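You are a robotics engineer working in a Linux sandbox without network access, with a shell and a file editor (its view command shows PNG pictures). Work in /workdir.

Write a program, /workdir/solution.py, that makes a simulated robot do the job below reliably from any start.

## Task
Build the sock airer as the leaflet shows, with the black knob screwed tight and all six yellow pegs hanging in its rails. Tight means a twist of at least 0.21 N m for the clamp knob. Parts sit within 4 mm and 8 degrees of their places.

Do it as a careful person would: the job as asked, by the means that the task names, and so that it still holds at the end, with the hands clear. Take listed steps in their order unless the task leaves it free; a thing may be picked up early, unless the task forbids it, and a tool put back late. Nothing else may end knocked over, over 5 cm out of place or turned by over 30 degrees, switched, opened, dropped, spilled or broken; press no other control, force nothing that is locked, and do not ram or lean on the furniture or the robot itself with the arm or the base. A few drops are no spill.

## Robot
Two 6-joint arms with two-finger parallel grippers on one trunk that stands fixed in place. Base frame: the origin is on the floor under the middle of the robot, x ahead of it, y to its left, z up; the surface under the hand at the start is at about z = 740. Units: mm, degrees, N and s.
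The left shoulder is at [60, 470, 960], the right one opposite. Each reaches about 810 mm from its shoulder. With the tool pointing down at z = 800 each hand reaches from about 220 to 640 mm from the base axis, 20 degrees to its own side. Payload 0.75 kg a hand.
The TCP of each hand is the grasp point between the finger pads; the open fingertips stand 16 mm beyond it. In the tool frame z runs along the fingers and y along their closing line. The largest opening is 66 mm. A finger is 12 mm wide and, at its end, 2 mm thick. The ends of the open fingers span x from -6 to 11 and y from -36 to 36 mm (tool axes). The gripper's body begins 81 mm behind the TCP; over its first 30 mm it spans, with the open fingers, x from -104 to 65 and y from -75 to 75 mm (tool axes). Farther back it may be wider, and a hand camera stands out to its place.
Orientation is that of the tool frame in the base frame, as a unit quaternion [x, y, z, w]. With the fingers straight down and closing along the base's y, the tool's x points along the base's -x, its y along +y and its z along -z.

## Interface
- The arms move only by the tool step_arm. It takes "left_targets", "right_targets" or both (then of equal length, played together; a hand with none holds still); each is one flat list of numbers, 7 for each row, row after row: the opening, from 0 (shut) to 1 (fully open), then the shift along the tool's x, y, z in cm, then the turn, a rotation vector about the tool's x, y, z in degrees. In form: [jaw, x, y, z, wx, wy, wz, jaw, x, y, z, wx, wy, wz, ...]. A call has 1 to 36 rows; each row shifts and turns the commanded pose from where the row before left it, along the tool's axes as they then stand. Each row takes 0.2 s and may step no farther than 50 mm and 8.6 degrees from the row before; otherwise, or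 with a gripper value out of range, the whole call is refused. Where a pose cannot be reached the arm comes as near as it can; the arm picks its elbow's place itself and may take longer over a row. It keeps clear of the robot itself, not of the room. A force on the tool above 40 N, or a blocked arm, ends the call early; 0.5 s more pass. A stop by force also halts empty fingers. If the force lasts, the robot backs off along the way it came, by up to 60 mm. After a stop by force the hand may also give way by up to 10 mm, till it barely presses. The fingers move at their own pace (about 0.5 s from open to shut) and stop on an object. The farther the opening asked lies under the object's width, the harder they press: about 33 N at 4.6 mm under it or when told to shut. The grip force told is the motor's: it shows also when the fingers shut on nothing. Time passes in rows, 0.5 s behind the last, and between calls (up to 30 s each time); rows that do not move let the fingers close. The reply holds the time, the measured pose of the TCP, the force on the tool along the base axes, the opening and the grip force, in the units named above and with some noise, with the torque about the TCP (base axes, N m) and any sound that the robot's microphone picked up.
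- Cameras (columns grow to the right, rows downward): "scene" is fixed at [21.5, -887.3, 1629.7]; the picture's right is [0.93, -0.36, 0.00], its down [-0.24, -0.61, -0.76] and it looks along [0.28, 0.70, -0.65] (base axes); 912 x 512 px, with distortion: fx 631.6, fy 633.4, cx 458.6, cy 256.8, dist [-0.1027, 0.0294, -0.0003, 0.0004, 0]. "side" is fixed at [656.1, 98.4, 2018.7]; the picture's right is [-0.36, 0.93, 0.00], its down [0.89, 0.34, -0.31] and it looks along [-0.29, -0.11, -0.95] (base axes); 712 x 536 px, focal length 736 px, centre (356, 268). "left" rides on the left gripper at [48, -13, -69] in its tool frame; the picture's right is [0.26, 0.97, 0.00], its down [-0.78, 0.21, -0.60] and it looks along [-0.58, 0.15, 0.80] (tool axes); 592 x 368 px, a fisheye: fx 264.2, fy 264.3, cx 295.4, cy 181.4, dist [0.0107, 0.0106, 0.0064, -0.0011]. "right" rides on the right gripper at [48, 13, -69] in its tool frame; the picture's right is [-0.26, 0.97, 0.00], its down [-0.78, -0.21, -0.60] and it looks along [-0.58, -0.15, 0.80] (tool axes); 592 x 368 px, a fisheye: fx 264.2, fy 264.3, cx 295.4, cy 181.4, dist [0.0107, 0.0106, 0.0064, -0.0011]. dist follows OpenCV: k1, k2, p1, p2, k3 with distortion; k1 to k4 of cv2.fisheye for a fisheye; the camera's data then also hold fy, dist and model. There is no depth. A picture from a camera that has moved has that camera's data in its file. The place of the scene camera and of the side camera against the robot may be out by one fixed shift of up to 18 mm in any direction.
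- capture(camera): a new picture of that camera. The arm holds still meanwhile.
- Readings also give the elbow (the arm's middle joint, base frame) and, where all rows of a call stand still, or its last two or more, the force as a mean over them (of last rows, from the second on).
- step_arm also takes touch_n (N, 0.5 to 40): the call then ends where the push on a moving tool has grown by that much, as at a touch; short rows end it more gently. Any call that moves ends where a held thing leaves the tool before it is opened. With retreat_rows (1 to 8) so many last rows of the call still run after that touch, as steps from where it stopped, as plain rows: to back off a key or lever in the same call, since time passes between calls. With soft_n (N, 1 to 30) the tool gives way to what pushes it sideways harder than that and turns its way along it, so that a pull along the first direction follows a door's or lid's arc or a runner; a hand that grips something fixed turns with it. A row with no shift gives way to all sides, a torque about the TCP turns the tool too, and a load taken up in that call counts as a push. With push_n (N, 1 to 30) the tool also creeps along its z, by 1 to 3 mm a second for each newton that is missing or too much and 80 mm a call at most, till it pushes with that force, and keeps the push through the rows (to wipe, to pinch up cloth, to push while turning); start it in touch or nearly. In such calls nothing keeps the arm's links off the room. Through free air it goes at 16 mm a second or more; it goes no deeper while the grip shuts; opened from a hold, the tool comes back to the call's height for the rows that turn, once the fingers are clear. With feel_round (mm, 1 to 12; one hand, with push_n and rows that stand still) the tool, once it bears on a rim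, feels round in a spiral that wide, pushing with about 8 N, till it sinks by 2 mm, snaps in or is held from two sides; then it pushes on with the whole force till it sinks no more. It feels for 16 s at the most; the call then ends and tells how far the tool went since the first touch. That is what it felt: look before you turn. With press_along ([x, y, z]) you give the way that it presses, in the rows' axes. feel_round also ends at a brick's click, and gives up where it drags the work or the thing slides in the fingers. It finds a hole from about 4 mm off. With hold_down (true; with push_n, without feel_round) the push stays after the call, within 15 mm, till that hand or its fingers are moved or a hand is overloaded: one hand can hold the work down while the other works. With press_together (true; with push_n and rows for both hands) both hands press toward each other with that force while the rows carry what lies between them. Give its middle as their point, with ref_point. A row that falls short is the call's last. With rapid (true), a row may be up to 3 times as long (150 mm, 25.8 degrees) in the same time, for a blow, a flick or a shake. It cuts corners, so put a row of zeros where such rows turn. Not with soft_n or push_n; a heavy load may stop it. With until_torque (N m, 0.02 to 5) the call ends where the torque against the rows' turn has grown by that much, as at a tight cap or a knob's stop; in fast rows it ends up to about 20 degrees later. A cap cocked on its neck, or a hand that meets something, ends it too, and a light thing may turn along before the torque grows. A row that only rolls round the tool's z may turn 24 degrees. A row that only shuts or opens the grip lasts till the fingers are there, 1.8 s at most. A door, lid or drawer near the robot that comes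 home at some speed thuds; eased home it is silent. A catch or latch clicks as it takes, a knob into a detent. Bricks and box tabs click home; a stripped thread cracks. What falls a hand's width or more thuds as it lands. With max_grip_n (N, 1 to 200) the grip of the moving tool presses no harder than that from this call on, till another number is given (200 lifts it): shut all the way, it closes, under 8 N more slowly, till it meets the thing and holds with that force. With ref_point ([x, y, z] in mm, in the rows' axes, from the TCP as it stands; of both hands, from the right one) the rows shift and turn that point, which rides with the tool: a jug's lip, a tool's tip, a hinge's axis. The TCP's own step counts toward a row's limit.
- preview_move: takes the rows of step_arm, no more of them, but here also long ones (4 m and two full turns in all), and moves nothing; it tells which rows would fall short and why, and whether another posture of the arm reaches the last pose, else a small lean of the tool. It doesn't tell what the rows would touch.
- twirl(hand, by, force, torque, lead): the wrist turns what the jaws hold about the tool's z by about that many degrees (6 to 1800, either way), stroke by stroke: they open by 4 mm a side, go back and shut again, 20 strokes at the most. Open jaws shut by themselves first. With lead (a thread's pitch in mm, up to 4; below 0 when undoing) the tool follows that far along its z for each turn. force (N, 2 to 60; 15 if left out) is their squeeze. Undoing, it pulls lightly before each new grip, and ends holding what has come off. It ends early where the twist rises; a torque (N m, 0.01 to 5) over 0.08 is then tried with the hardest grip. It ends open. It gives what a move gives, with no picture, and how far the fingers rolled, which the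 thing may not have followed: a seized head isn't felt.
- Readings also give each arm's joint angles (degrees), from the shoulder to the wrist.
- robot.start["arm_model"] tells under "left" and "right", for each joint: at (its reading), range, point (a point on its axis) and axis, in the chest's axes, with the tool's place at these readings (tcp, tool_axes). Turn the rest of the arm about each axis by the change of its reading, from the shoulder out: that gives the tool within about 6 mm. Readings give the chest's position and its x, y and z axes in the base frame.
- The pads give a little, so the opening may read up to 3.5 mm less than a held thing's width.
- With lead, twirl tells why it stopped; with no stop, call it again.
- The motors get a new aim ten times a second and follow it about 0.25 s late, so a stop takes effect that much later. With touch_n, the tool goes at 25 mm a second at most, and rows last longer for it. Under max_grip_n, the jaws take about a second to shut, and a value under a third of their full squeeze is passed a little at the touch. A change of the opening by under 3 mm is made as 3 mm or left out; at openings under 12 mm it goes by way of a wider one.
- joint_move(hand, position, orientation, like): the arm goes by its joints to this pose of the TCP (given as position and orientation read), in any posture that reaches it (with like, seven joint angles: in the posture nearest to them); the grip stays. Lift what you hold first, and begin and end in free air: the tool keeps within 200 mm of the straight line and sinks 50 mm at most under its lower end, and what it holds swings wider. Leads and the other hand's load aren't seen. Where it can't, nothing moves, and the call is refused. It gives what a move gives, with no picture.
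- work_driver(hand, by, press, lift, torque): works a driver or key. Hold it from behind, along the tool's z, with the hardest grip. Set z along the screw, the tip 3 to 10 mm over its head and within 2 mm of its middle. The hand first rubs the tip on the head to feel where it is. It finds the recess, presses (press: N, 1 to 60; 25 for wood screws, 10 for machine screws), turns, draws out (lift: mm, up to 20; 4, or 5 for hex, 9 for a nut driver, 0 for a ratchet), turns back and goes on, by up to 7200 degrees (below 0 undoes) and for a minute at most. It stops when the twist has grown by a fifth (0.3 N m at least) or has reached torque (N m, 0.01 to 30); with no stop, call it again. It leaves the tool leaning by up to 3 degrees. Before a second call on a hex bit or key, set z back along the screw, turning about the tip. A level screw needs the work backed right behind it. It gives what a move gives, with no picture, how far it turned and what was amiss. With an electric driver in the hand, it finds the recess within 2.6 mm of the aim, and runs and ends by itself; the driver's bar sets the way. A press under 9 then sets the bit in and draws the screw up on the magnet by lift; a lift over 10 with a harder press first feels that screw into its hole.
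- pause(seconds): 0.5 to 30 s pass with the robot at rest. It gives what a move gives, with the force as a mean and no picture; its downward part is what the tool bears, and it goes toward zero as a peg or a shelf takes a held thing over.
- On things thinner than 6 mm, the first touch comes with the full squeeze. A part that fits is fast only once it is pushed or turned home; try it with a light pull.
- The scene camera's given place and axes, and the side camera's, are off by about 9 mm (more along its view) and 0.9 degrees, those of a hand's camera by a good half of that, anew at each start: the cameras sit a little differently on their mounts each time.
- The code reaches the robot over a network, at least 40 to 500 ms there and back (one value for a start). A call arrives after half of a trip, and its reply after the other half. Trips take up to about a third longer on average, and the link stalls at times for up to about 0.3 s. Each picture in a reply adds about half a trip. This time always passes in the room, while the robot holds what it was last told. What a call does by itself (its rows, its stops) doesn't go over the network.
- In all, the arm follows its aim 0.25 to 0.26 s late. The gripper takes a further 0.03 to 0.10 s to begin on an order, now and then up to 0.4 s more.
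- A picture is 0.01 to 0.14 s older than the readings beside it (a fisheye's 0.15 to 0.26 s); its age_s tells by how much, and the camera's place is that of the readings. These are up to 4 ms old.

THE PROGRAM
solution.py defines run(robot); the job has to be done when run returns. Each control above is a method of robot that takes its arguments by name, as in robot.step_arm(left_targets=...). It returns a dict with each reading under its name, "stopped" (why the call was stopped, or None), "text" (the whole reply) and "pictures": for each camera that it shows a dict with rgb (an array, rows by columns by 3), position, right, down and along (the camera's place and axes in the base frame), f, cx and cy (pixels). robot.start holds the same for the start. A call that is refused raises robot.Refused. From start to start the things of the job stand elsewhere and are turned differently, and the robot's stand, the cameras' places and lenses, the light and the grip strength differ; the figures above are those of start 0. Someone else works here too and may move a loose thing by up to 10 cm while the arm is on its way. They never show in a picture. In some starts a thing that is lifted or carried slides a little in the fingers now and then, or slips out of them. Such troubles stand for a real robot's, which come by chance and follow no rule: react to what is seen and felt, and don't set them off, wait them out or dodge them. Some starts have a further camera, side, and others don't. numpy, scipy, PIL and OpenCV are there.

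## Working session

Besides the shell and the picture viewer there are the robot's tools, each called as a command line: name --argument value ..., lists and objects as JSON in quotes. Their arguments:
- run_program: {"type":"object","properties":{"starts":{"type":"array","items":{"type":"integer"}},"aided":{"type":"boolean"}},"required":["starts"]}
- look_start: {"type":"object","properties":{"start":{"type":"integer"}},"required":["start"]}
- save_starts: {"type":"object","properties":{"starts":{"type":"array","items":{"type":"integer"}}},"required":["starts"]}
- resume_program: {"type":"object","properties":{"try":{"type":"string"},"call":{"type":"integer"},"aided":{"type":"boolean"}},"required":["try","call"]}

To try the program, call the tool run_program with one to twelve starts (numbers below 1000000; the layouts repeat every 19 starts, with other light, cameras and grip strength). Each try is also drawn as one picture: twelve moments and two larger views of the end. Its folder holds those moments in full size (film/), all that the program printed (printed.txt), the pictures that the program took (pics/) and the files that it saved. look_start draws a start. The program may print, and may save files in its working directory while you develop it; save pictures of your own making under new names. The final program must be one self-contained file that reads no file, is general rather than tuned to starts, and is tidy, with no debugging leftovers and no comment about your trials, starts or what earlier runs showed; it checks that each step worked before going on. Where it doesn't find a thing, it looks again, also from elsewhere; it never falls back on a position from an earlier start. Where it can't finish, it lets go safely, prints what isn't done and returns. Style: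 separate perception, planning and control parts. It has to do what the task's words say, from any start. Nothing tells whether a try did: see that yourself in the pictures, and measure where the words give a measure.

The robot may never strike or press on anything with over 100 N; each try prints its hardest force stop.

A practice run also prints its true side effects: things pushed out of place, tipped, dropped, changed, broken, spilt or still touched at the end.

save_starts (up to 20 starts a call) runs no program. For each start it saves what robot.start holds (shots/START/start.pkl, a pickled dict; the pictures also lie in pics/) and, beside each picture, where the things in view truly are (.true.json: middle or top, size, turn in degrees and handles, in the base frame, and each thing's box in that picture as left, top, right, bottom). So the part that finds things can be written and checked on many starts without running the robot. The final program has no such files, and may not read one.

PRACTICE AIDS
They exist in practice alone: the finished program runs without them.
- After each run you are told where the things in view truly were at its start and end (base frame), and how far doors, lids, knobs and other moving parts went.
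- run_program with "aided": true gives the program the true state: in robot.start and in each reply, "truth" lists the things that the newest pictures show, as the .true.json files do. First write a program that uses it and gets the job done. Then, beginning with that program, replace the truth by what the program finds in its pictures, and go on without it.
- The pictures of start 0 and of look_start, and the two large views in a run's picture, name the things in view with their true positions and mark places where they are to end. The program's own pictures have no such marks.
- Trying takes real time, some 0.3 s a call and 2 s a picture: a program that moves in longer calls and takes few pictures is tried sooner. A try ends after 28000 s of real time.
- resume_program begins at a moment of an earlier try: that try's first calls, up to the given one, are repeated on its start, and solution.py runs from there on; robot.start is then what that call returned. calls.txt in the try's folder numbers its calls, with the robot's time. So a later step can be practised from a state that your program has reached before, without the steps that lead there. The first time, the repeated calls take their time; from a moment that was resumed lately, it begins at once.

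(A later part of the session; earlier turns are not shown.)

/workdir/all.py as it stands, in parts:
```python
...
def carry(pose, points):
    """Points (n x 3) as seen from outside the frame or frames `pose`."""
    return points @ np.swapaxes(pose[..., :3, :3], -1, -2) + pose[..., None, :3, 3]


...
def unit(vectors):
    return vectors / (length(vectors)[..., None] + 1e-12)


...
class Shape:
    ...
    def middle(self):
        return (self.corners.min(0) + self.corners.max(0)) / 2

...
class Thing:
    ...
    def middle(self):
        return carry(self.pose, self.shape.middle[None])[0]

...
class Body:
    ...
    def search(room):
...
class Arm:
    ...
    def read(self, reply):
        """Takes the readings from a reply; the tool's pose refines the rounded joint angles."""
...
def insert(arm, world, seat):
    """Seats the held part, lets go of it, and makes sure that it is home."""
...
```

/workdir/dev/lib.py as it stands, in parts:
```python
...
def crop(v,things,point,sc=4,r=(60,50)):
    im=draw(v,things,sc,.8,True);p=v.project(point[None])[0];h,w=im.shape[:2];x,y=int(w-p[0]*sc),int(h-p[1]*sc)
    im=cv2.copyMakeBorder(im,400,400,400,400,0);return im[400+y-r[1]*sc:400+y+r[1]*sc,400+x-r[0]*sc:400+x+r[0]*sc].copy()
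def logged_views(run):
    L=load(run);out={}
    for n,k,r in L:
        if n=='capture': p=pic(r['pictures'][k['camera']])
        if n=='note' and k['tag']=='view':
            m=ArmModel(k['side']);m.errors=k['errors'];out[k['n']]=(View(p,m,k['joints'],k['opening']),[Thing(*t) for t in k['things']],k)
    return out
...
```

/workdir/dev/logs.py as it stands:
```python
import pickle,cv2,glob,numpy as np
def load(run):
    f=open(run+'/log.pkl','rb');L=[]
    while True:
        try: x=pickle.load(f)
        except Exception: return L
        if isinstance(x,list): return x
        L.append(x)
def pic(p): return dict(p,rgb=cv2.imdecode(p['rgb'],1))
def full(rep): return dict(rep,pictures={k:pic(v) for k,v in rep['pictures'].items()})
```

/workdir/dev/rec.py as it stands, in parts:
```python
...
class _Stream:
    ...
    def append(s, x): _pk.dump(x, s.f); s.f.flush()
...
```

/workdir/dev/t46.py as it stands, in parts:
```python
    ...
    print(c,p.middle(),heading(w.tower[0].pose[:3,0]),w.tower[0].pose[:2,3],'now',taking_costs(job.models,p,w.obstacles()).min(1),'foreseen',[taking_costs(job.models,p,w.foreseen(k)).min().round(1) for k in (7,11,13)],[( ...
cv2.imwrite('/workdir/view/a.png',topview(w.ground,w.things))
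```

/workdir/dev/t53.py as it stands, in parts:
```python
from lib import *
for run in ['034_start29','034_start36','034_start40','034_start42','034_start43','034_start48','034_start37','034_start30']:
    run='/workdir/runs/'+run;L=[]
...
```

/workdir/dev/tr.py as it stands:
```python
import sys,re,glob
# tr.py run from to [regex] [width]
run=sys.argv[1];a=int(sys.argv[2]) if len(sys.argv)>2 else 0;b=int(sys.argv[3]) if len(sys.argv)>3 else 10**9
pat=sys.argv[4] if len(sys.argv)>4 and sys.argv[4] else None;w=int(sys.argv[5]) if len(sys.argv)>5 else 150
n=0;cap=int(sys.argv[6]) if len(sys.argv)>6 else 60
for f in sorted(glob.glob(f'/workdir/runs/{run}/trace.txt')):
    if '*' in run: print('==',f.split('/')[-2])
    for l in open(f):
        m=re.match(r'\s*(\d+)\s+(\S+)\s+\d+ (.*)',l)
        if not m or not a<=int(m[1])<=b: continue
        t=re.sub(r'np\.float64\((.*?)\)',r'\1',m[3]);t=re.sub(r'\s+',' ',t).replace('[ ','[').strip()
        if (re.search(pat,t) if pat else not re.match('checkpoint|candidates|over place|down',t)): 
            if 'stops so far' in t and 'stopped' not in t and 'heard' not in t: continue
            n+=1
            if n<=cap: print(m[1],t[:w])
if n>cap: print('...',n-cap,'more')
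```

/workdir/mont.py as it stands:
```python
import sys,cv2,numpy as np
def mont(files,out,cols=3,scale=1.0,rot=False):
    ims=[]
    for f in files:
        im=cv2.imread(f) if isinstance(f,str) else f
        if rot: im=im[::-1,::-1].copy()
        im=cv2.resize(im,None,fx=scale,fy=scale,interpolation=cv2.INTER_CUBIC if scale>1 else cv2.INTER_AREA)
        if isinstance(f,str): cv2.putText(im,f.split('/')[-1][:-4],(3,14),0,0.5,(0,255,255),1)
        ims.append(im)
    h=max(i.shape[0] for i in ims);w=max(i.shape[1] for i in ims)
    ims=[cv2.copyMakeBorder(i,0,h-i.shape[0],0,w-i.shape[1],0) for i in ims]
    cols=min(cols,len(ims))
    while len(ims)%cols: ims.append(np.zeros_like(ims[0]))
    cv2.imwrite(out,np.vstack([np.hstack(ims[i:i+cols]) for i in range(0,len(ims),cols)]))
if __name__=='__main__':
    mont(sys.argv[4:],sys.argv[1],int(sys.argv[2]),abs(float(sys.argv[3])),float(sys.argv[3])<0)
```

```bash
cd /workdir; export OMP_NUM_THREADS=1; python dev/tr.py 034_start43 274 345 "load|sunk|hover|RESULT" 100 60 | awk '{ $1=$1; printf "%s; ", $0} END {print ""}' | sed 's/load knob/L/g' | cut -c1-2600; python - <<'E'
import sys;sys.path.insert(0,'dev')
from lib import *
ims=[]
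for run,ns in (('034_start30',(60,62,63,66,67,70,73,74)),('034_start43',None)):
    V=logged_views('/workdir/runs/'+run)
    ns=ns or [n for n,(v,th,k) in V.items() if th and th[-1].kind=='knob' and 28<k['opening']<32 and len(th)==7][:16:2]
    for n in ns:
        v,th,k=V[n];v.camera,v.tool=k['camera'],k['tool'];im=crop(v,th,th[-1].middle(),3,(66,58));cv2.putText(im,f"{n} {k['call']}",(3,14),0,.5,(0,255,255));ims.append((255*(im/255)**.7).astype(np.uint8))
cv2.imwrite('view/a.png',np.vstack([np.hstack(ims[i:i+4]) for i in range(0,len(ims),4)]))
E
```

```text
281 L 0.63 [0.73 0.41 -0.01 -0.16 2.64 0.09]; 283 L 0.60 [-0.25 0.01 0.41 0.08 -0.3 -0.03]; 283 hover [0.3 -1.68 1.13 -0.16 0.39 0.02]; 285 L 0.62 [-0.09 -0.04 0.12 -0.03 0.05 0.01]; 285 hover [0.39 -0.12 0.87 -0.27 0.01 0.03]; 287 L 0.65 [-0.02 -0.01 0.07 -0.06 0.03 0.02]; 287 sunk [-0.47 -0.79 0.19 -2.18 0.96 0.27] [3.6 -5.5 16.3]; 287 RESULT knob 6 0 False left [-60. 23. 73. 3. 71. -1.]; 289 L 0.61 [0.08 0.06 -0.14 -0.1 0.03 0.04]; 291 L 0.61 [-0.05 -0.07 0.07 0.05 0.07 -0.03]; 291 hover [-1.4 -1.44 1.95 0.11 -0.41 -0.26]; 293 L 0.65 [0.08 -0.04 -0.08 0.26 -0.08 -0.1 ]; 293 hover [0.22 0.13 -1.47 0.11 0.32 0.32]; 295 L 0.67 [-0. -0. 0.05 0.05 0.05 -0.02]; 295 sunk [-0.24 0.81 0.25 -1.64 1.56 0.39] [3.9 -5.9 15.1]; 295 RESULT knob 6 1 False left [-60. 23. 74. 3. 71. -1.]; 297 L 0.69 [0.03 0.02 -0.07 -0. 0.06 0. ]; 299 L 0.65 [0.06 -0.08 -0.09 0.12 0.13 -0.06]; 299 hover [-0.49 -0.5 0.91 0.82 0.21 -0.35]; 301 L 0.72 [-0.08 0.04 0.06 0.01 1.08 0. ]; 301 sunk [-1.07 -1.46 0.3 -0.23 0.84 -0.22] [4.2 -6.6 17.8]; 301 RESULT knob 6 2 False left [-60. 23. 73. 3. 71. -0.]; 303 L 0.66 [0.15 0.08 -0.26 -0.3 0.18 0.14]; 305 L 0.64 [-0.16 -0.08 0.28 0.09 0.04 -0.05]; 305 hover [-0.12 -0.79 -1.48 0.33 -0.16 0.01]; 307 L 0.66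 [0.01 -0.01 -0.05 0.09 0.03 -0.04]; 307 sunk [-0.45 0.75 0.19 -1.55 0.84 -0.01] [4.3 -5.2 16.2]; 307 RESULT knob 6 3 False left [-60. 22. 75. 3. 69. -1.]; 309 L 0.63 [0.12 0.06 -0.21 -0.03 0. 0.02]; 311 L 0.67 [-0.06 -0.09 0.13 -0.02 0.12 -0. ]; 311 hover [-0.8 1.15 1.47 0.18 -0.3 -0.29]; 313 L 0.67 [-0.02 -0. 0.01 0.18 -0.09 -0.08]; 313 hover [0.71 -0.75 0.35 -0.01 0.35 0.16]; 314 hover [-0.51 -0.96 -0.61 0.06 -0.11 -0.04]; 315 hover [-0.48 1.07 -0.77 -0. 0.1 0.08]; 317 L 0.69 [0.04 -0. -0.05 0.11 0.05 -0.05]; 317 sunk [-1.6 1.23 0.29 -1.44 1.27 -0. ] [3.3 -5.3 15.5]; 317 RESULT knob 6 4 False left [-60. 22. 76. 3. 69. -1.]; 319 L 0.65 [0.03 0.04 -0.05 -0.02 -0.07 0.01]; 321 L 0.66 [-0.07 0.01 0.1 -0.14 0.05 0.06]; 321 hover [-0.95 0.17 1.23 0.52 -0.45 -0.53]; 323 L 0.67 [-0.01 0. -0.01 -0.11 -0.01 0.05]; 323 hover [-0.81 0.48 0.67 -0.26 0. 0.01]; 324 hover [0.73 -0.24 -0.05 0.03 -0.03 -0.17]; 326 L 0.67 [0.9 0.01 4.64 0.12 3.67 -0.06]; 326 sunk [0.99 -0.49 -4.82 1.95 -0.92 -0.01] [3.8 -4.7 15.1]; 326 RESULT knob 6 5 True left [-60. 22. 76. 3. 69. -0.]; 
```

View /workdir/view/a.png

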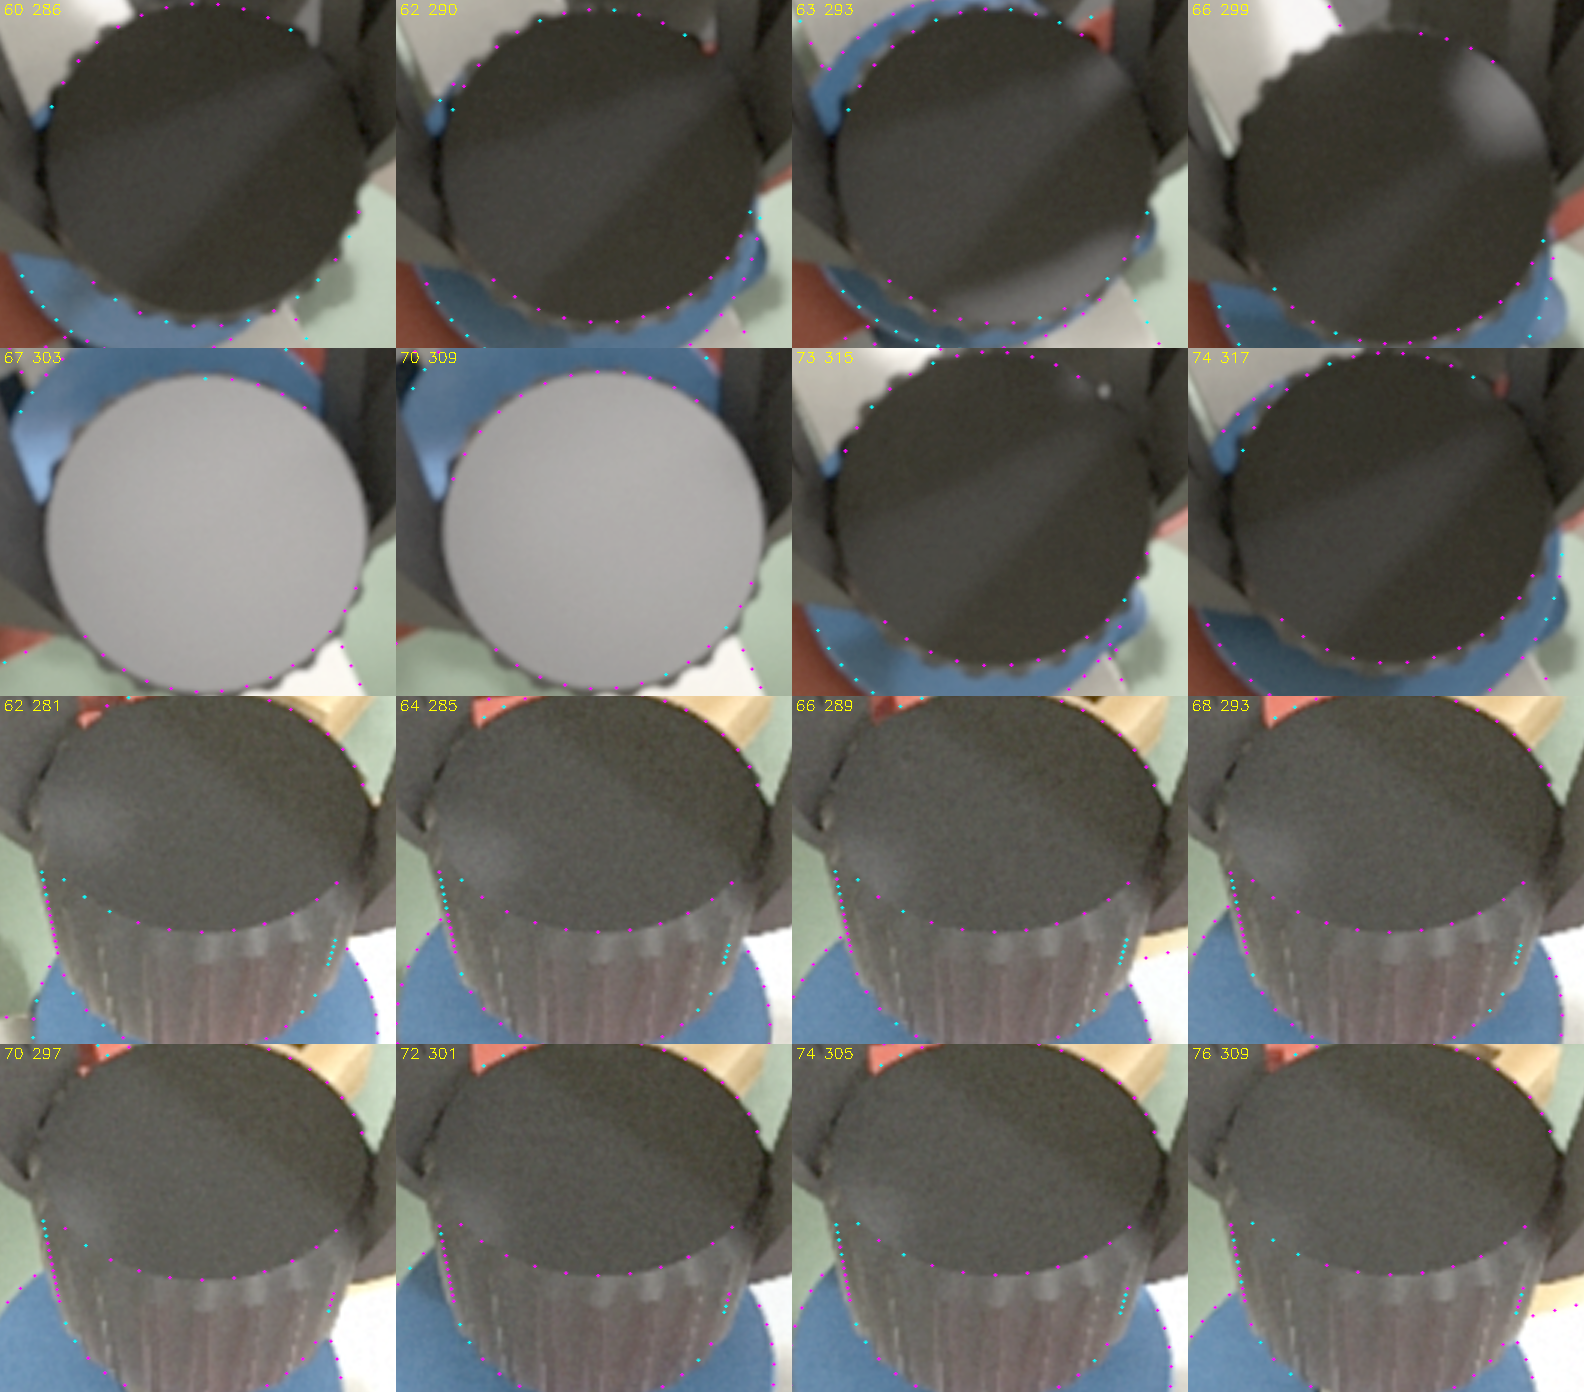

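```bash
cd /workdir/dev; export OMP_NUM_THREADS=1; cat > t56.py <<'E'
from lib import *
kind=sys.argv[2];rows=[]
for run in sorted(glob.glob('/workdir/runs/'+sys.argv[1])):
    T=open(run+'/trace.txt').read().split('\n');notes={k['n']:k for n,k,r in load(run) if n=='note' and k['tag']=='view'};out=[];prev=None
    for i,l in enumerate(T):
        m=re.search(r'RESULT '+kind+r' \d+ (\d) (\w+) (\w)',l)
        if not m: continue
        vs=[int(x[1]) for x in (re.search(r' watch .*\[v(\d+)',t) for t in T[i-14:i]) if x];k=notes[vs[-1]];th=dict(k['things'][:-1]);held=k['things'][-1][1]
        tip=carry(th['post'],np.array([[0,0,202.]]))[0];ax=unit(k['tool'][:3,1]*[1,1,0]);ay=np.cross(ax,-Z);d=held[:3,3]-tip
        tilt=np.degrees(np.arcsin(k['tool'][2,0]))
        out.append(f"{m[2][0]}({d@ay:.1f},{d@ax:.1f},{d[2]:.1f})")
    if out: print(run[14:],k['side'][0],'tilt %.0f'%tilt,*out)
E
python t56.py '03[234]*' knob
```

```text
032_start1 r tilt -19 T(0.7,0.6,-4.7)
032_start14 l tilt 29 F(-1.2,-1.1,0.6) T(-0.4,-0.0,-4.3)
032_start3 r tilt -22 F(0.6,-3.6,0.8) T(0.8,0.1,-4.4)
032_start5 l tilt -17 T(0.5,-0.1,-4.8)
032_start8 l tilt -17 T(0.5,0.0,-4.9)
032_start9 r tilt -18 T(0.6,-0.2,-4.6)
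033_start0 r tilt -10 T(0.4,0.0,-5.1)
033_start25 r tilt -22 F(-1.6,-1.2,0.2) F(0.2,-1.9,0.6) F(1.8,0.0,0.0) F(-1.1,-2.0,0.7) T(0.0,0.2,-4.5)
033_start26 l tilt -25 F(0.8,-1.6,0.9) F(0.3,-1.2,0.9) T(0.7,-0.1,-4.4)
033_start30 r tilt 16 F(1.4,0.4,-1.2) T(-1.6,0.4,-4.8)
033_start31 l tilt -18 T(0.7,-0.0,-4.6)
033_start32 r tilt 32 F(-1.0,-0.7,0.7) F(-0.5,-1.2,0.9) F(-1.3,1.1,0.6) T(0.5,0.2,-4.4)
033_start34 r tilt -5 T(0.6,0.4,-4.1)
033_start35 l tilt -39 F(-1.6,-1.0,1.0) F(2.2,-0.4,0.4) T(1.6,0.3,-4.1)
034_start30 r tilt 21 F(1.9,0.9,-0.9) F(-1.3,1.2,0.1) F(2.4,1.1,1.1) T(0.5,0.2,-6.3)
034_start36 r tilt -17 T(0.6,0.0,-4.8)
034_start37 r tilt -11 T(0.9,0.1,-4.5)
034_start40 l tilt -17 F(-1.0,-3.6,0.6) T(0.7,0.0,-4.3)
034_start42 r tilt -11 F(0.4,-2.1,0.8) T(0.6,0.4,-4.5)
034_start43 l tilt -13 F(-0.6,-1.0,0.5) F(1.0,-1.6,0.5) F(-1.3,-1.1,0.6) F(0.5,-1.5,0.5) F(0.8,-2.8,0.7) T(0.4,0.4,-4.7)
034_start48 r tilt -11 T(1.0,0.1,-3.9)
```

```bash
cd /workdir; wc -l src/*.py
```

```text
   174 src/a_geometry.py
   305 src/b_models.py
   285 src/c_vision.py
   278 src/d_finding.py
   171 src/d_watching.py
   168 src/e_planning.py
   139 src/e_world.py
   256 src/f_grasps.py
   179 src/g_control.py
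   154 src/h_skills.py
   236 src/i_seating.py
   280 src/j_job.py
  2625 total
```

```bash
cd /workdir; cat src/g_control.py
```

```text
# ======================================================================================
# Control: one arm
# ======================================================================================

TAP = 0.65  # Degrees by which the shoulder leads when it presses lightly.


class Trouble(Exception):
    """A step did not go as planned, and the table has to be looked over again."""


class Rethink(Exception):
    """A step was broken off because things are known to be other than planned."""


class Arm:
    """Sends an arm its rows, keeps track of the commanded pose and makes up for the joints' lag."""

    def __init__(self, robot, side):
        self.robot, self.side, self.model = robot, side, ArmModel(side)
        self.jaw = 1.0
        self.load = self.grasp = self.origin = None
        self.drift = np.eye(4)
        self.lag_found = np.zeros((2, 6))
        self.rising = np.full(6, 0.5)
        self.read(robot.start)
        self.first_picture = robot.start["pictures"][side]
        self.camera_mount = inverse(self.reading) @ camera_pose(self.first_picture)
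        self.take_over(self.joints)

    def read(self, reply):
        """Takes the readings from a reply; the tool's pose refines the rounded joint angles."""
        self.reading = pose_of(Rotation.from_quat(reply[self.side + "_orientation"]).as_matrix(), reply[self.side + "_position"])
        angles = np.delete(reply[self.side + "_joint angles"], 2) * (MIRROR if self.side == "left" else 1)
        here, *moved = link_frames(SHOULDERS[self.side], angles + np.eye(7, 6, -1) * 0.03)[2]
        misfit, *slopes = to_twist(inverse(here) @ np.array([self.reading, *moved])) / np.repeat([0.15, 0.08], 3)
        slopes = np.array(slopes)
        self.joints = angles + 0.03 * np.linalg.solve(slopes @ slopes.T + np.eye(6), slopes @ misfit)
        self.opening = reply[self.side + "_width"]
        self.force = np.array(reply[self.side + "_ft_force"])
        self.torque = np.array(reply[self.side + "_torque"])
        return reply

    def tool(self):
        """Where the tool is, with the drift from the model that the last picture showed."""
        return self.drift @ self.model.tool(self.joints)

    def take_over(self, command):
        """Sets the commanded pose anew, so that the rows to come start from a known one."""
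        pose = link_frames(SHOULDERS[self.side], command)[2]
        self.read(self.robot.joint_move(hand=self.side, position=pose[:3, 3].tolist(),
                                        orientation=Rotation.from_matrix(pose[:3, :3]).as_quat().tolist()))
        self.command = command

    def relax(self):
        """Commands the arm to stay where it is, pressing on nothing."""
        self.rising[:] = 0.5
        self.take_over(self.joints + self.lags(self.joints, 0.5))

    def lags(self, joints, rising):
        """How far each joint's command must lead it; `rising` is 1 as its angle rises, 0 as it falls."""
        reach = length(link_frames(np.zeros(3), joints)[1][:2, 3])
        down, up = self.lag_found + [[-0.15, 0.1 - 0.0056 * reach, -0.7, -0.2, -0.4, -0.2],
                                     [0.15, 0.7 - 0.0021 * reach, 0.3, 0.2, 0.15, 0.2]]
        return down + (up - down) * rising

    def play(self, commands, **options):
        """Plays joint commands, one for each row. Returns why they were stopped, or None."""
        for first in range(0, len(commands), 36):
            chunk = np.array([self.command, *commands[first:first + 36]])
            poses = link_frames(SHOULDERS[self.side], chunk)[2]
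            steps = to_twist(inverse(poses[:-1]) @ poses[1:]) * [0.1, 0.1, 0.1, 1, 1, 1]
            rows = np.insert(steps, 0, self.jaw, axis=1).round(6).ravel().tolist()
            reply = self.read(self.robot.step_arm(**{self.side + "_targets": rows}, **options))
            self.command = chunk[-1]
            if reply["stopped"] or "push_n" in options:
                self.relax()
            if self.load and self.opening < self.grasp.width - 6:
                kind, self.load = self.load.kind, None
                raise Trouble(f"the {kind} has slipped out of the fingers")
            if reply["stopped"]:
                return reply["stopped"]
        return None

    def follow(self, path, pace=35.0, learn=True, **options):
        """Moves through the joint angles of a path, by at most `pace` mm a row, easing in at its end.

        What the joints fall short by is added to their lags; `learn` may also name single joints for that.
        """
        corners = np.array([self.joints, *path])
        if joint_margin(corners[1:]).min() < -6:
            raise Trouble("a pose is out of reach")
        passed = np.append(0, np.cumsum(travel(corners[:-1], corners[1:]) + 1e-6))
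        marks, step = [passed[-1]], min(pace, 3.0)
        while marks[0] > step:
            marks.insert(0, marks[0] - step)
            step = min(pace, 1.8 * step)
        marks = np.union1d(marks, passed[1:]) if len(path) < 6 else np.array(marks)
        wanted = np.stack([np.interp(marks, passed, column) for column in corners.T], 1)
        commands, turned = [self.command], self.joints.copy()
        for joints in wanted:
            moved = np.abs(joints - turned) > 0.04
            self.rising = np.where(moved, joints > turned, self.rising)
            turned = np.where(moved, joints, turned)
            commands += small_steps(commands[-1], joints + self.lags(joints, self.rising))
        stopped = self.play(commands[1:], **options)
        if not stopped:
            self.lag_found += 0.8 * learn * np.clip(corners[-1] - self.joints, -0.8, 0.8) * [self.rising == 0, self.rising == 1]
        return stopped

    def glide(self, *goals, pace=8.0, **options):
        """Moves the tool along straight lines through the poses."""
        poses = inverse(self.drift) @ np.array([self.tool(), *goals])
        return self.follow(np.concatenate([straight_path(self.model, a, b) for a, b in zip(poses, poses[1:])]), pace, **options)

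    def approach(self, start, goal):
        """Comes to the goal by way of `start`, with every joint taking a run-up from one side.

        The same approach falls short in the same way, so a second one is more exact than the first.
        """
        first, last = self.model.joints(inverse(self.drift) @ np.array([start, goal]))
        run_up = np.where(first - last > -0.2, 1, -1) * np.maximum(np.abs(first - last), 0.6)
        return self.follow([last + run_up, last], 8.0)

    def swings(self, point):
        """For each base axis, the turns of waist, shoulder and wrist pitch that move a point of the tool 1 mm along it.

        Also the turns that roll the tool by a degree and leave that point in place.
        """
        used = np.eye(6)[[0, 1, 4, 5]]
        here, *moved = carry(self.model.tool(self.joints + [0 * used[0], *used]), point[None])[:, 0]
        swings = np.linalg.solve(np.array(moved[:3]) - here, used[:3])
        return swings, used[3] - (moved[3] - here) @ swings

    def tap(self, joints, ease):
        """Presses down lightly with the shoulder, aims the other joints at some angles, and tells whether the hand sank.

        Waist and wrist are too soft to drag anything; with `ease` the shoulder lets up first, so that they can follow.
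        """
        is_shoulder, before = np.arange(6) == 1, self.joints[1]
        self.rising = np.where(is_shoulder, 1.0, 0.5)
        pressing = np.where(is_shoulder, before + TAP, joints) + self.lags(joints, self.rising)
        eased = np.where(is_shoulder, before + self.lags(joints, 0.3), pressing)
        unhindered(self.play([eased] * (3 if ease else 0) + [pressing] * 2))
        return self.joints[1] - before > TAP / 3.5

    def roll(self, angle, pace, **options):
        """Turns the last joint alone to an angle, by `pace` degrees a row."""
        goal = np.append(self.command[:5], angle)
        return self.play(np.linspace(self.command, goal, int(abs(angle - self.command[5]) / pace) + 2)[1:], **options)

    def set_opening(self, opening, **options):
        self.jaw = float(np.clip(opening / 66, 0, 1))
        self.play([self.command] * 2, **options)

    def look(self):
        picture = self.robot.capture(camera=self.side)["pictures"][self.side]
        joints = solve_joints(SHOULDERS[self.side], camera_pose(picture) @ inverse(self.camera_mount))
        return View(picture, self.model, joints, self.opening)

    def imagine(self, joints):
        """A view that tells what would be in sight at other joint angles."""
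        view = View(self.first_picture, self.model, joints, self.opening)
        if self.load:
            view.hidden |= view.covered_by(Thing(self.load.kind, view.tool @ self.load.pose).hulls())
        return view


def camera_pose(picture):
    axes = np.array([picture["right"], picture["down"], picture["along"]]).T
    return pose_of(Rotation.from_matrix(axes).as_matrix(), picture["position"])


def small_steps(start, goal):
    """Joint commands from one to another, close enough together for single rows."""
    distance, angle = gap(*link_frames(np.zeros(3), np.array([start, goal]))[2])
    return list(np.linspace(start, goal, int(max(distance / 42, angle / 7.5)) + 2)[1:])
```

```bash
cd /workdir; cat src/h_skills.py
```

```text
# ======================================================================================
# Control: taking things and putting them down
# ======================================================================================

PARKED = np.array([5.0, -25.0, 110.0, 0.0, 90.0, 0.0])
PEG_WIDTH_DIVIDE = 18.05  # The opening reads less than this on the narrow side of a peg's head, more on the wide one.


def mirrored(joints, side):
    """Joint angles given for the left arm, for either arm."""
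    return np.array(joints, float) * (MIRROR if side == "right" else 1)


def unhindered(stopped):
    if stopped:
        raise Trouble(stopped)


def travel_to(arm, world, joints):
    arm.drift = np.eye(4)
    if joint_margin(joints) < -3:
        raise Trouble("a pose is out of reach")
    body = Body(arm.model, max(arm.opening, 66 * arm.jaw), arm.load)
    path = plan_path(body, world.obstacles(), arm.joints, joints)
    if path is None:
        raise Trouble("there is no clear path")
    unhindered(arm.follow(path[1:], 22 if arm.load else 36, learn=False))


def park(arm, world):
    if travel(arm.joints, mirrored(PARKED, arm.side)) > 60:
        travel_to(arm, world, mirrored(PARKED, arm.side))


def close_in(arm, goal, tolerance):
    for _ in range(3):
        unhindered(arm.glide(goal))
        if gap(arm.tool(), goal)[0] < tolerance or arm.force[2] > 14:
            break


def look_at(arm, world, thing):
    """Corrects what is known of a loose thing by a close look."""
    view, before = arm.look(), thing.pose
    support = see_loose(view, thing, world.things)
    TRACE("look at", thing.kind, support, to_twist(inverse(before) @ thing.pose), view=view, things=world.things)
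    if support < DOUBTFUL:
        thing.pose = before
        raise Trouble(f"the {thing.kind} is not where it was")


def grip(arm, world, thing, grasp):
    """Closes the fingers on a thing, after a close look at it."""
    planned = thing.pose_in_grip() @ grasp.pose
    arm.jaw = grasp.opening / 66
    travel_to(arm, world, arm.model.joints(planned @ shift(z=-BACK_OFF)))
    unhindered(arm.glide(planned @ shift(z=15 - BACK_OFF)))
    look_at(arm, world, thing)
    tool = thing.pose_in_grip() @ grasp.pose
    distance, angle = gap(planned, tool)
    if distance > 8 or angle > 12:
        raise Rethink(f"the {thing.kind} lies differently")
    close_in(arm, tool @ shift(z=-8), 2)
    unhindered(arm.glide(tool))
    offset = to_twist(inverse(arm.tool()) @ tool)
    arm.set_opening(0)
    TRACE("gripped", thing.kind, arm.opening, grasp.width, offset)
    if not -3.6 < arm.opening - grasp.width < 2:
        withdraw(arm, grasp.opening)
        raise Trouble(f"the fingers missed the {thing.kind}")
    if thing.kind == "peg" and (arm.opening > PEG_WIDTH_DIVIDE) != (grasp.width > 19):
        withdraw(arm, grasp.opening)
        thing.pose = thing.pose @ turn("z", 90)
        raise Rethink("the peg lies the other way round")
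    world.things.remove(thing)
    arm.origin = thing.pose
    arm.load, arm.grasp = Thing(thing.kind, from_twist(offset * [1, 0, 1, 0, 1, 0]) @ inverse(grasp.pose)), grasp


def pick(arm, world, thing, grasp):
    grip(arm, world, thing, grasp)
    unhindered(arm.glide(shift(z=rise_of(thing)) @ arm.tool(), learn=False))


def withdraw(arm, opening):
    arm.set_opening(opening)
    arm.glide(arm.tool() @ shift(z=-BACK_OFF), pace=12, learn=False)


def let_go(arm, world):
    thing, arm.load = Thing(arm.load.kind, arm.tool() @ arm.load.pose), None
    world.things.append(thing)
    withdraw(arm, arm.grasp.opening)
    return thing


def hold_at(arm, pose):
    """The pose of the tool that has the held thing at a pose."""
    return pose @ inverse(arm.load.pose)


def miss(arm, pose):
    """The twist from a pose to that of the held thing."""
    return to_twist(inverse(pose) @ arm.tool() @ arm.load.pose)


def put_down(arm, world, goal):
    travel_to(arm, world, arm.model.joints(hold_at(arm, shift(z=rise_of(Thing(arm.load.kind, goal))) @ goal)))
    view = arm.look()
    see_held(view, arm.load)
    TRACE("over place", view=view, things=[Thing(arm.load.kind, view.tool @ arm.load.pose)])
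    close_in(arm, hold_at(arm, shift(z=8) @ goal), 2)
    arm.glide(hold_at(arm, shift(z=-1.5) @ goal), pace=4, learn=False)
    TRACE("down", miss(arm, goal))
    thing = let_go(arm, world)
    thing.pose = shift(*(thing.middle() - carry(goal, thing.shape.middle[None])[0])[:2]) @ goal
    look_at(arm, world, thing)


def slide_base(arm, world, base, grasp, goal):
    """Drags the base over the table, taking some of its weight."""
    grip(arm, world, base, grasp)
    way = way_of_base(base.pose, goal)
    ahead = shift(*4 * unit(goal[:3, 3] - base.pose[:3, 3]))
    stopped = arm.glide(*hold_at(arm, shift(z=16) @ np.array([*way, ahead @ goal])), pace=4, learn=False)
    TRACE("slid", stopped, miss(arm, goal), arm.force)
    arm.relax()
    base = let_go(arm, world)
    base.pose = felt = shift(*base.pose[:2, 3], TABLE_Z) @ turn("z", heading(base.pose[:3, 0]))
    look_at(arm, world, base)
    turned = to_twist(inverse(felt) @ base.pose)[5]
    base.pose = base.pose @ turn("z", -np.clip(0.7 * turned, -2, 2))


def empty_hand(arm, world):
    """Puts down whatever the hand holds, and gets the hand clear of the things."""
    if arm.load and arm.load.kind == "base":
        arm.relax()
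        let_go(arm, world)
    elif arm.load:
        held = Thing(arm.load.kind, arm.tool() @ arm.load.pose)
        if Body(arm.model, arm.opening, arm.load).clearance(world.obstacles(), arm.joints) < 3:
            arm.glide(shift(z=rise_of(held)) @ arm.tool(), learn=False)
        place = place_for_load(arm.model, arm.load, arm.grasp.opening, world.obstacles())
        put_down(arm, world, arm.origin if place is None else place)
    elif Body(arm.model, arm.opening).clearance(world.obstacles(), arm.joints) < 5:
        withdraw(arm, min(arm.opening + 13, 66) if arm.jaw == 0 else arm.opening)


def drop_load(arm, world):
    if arm.load:
        let_go(arm, world)
```

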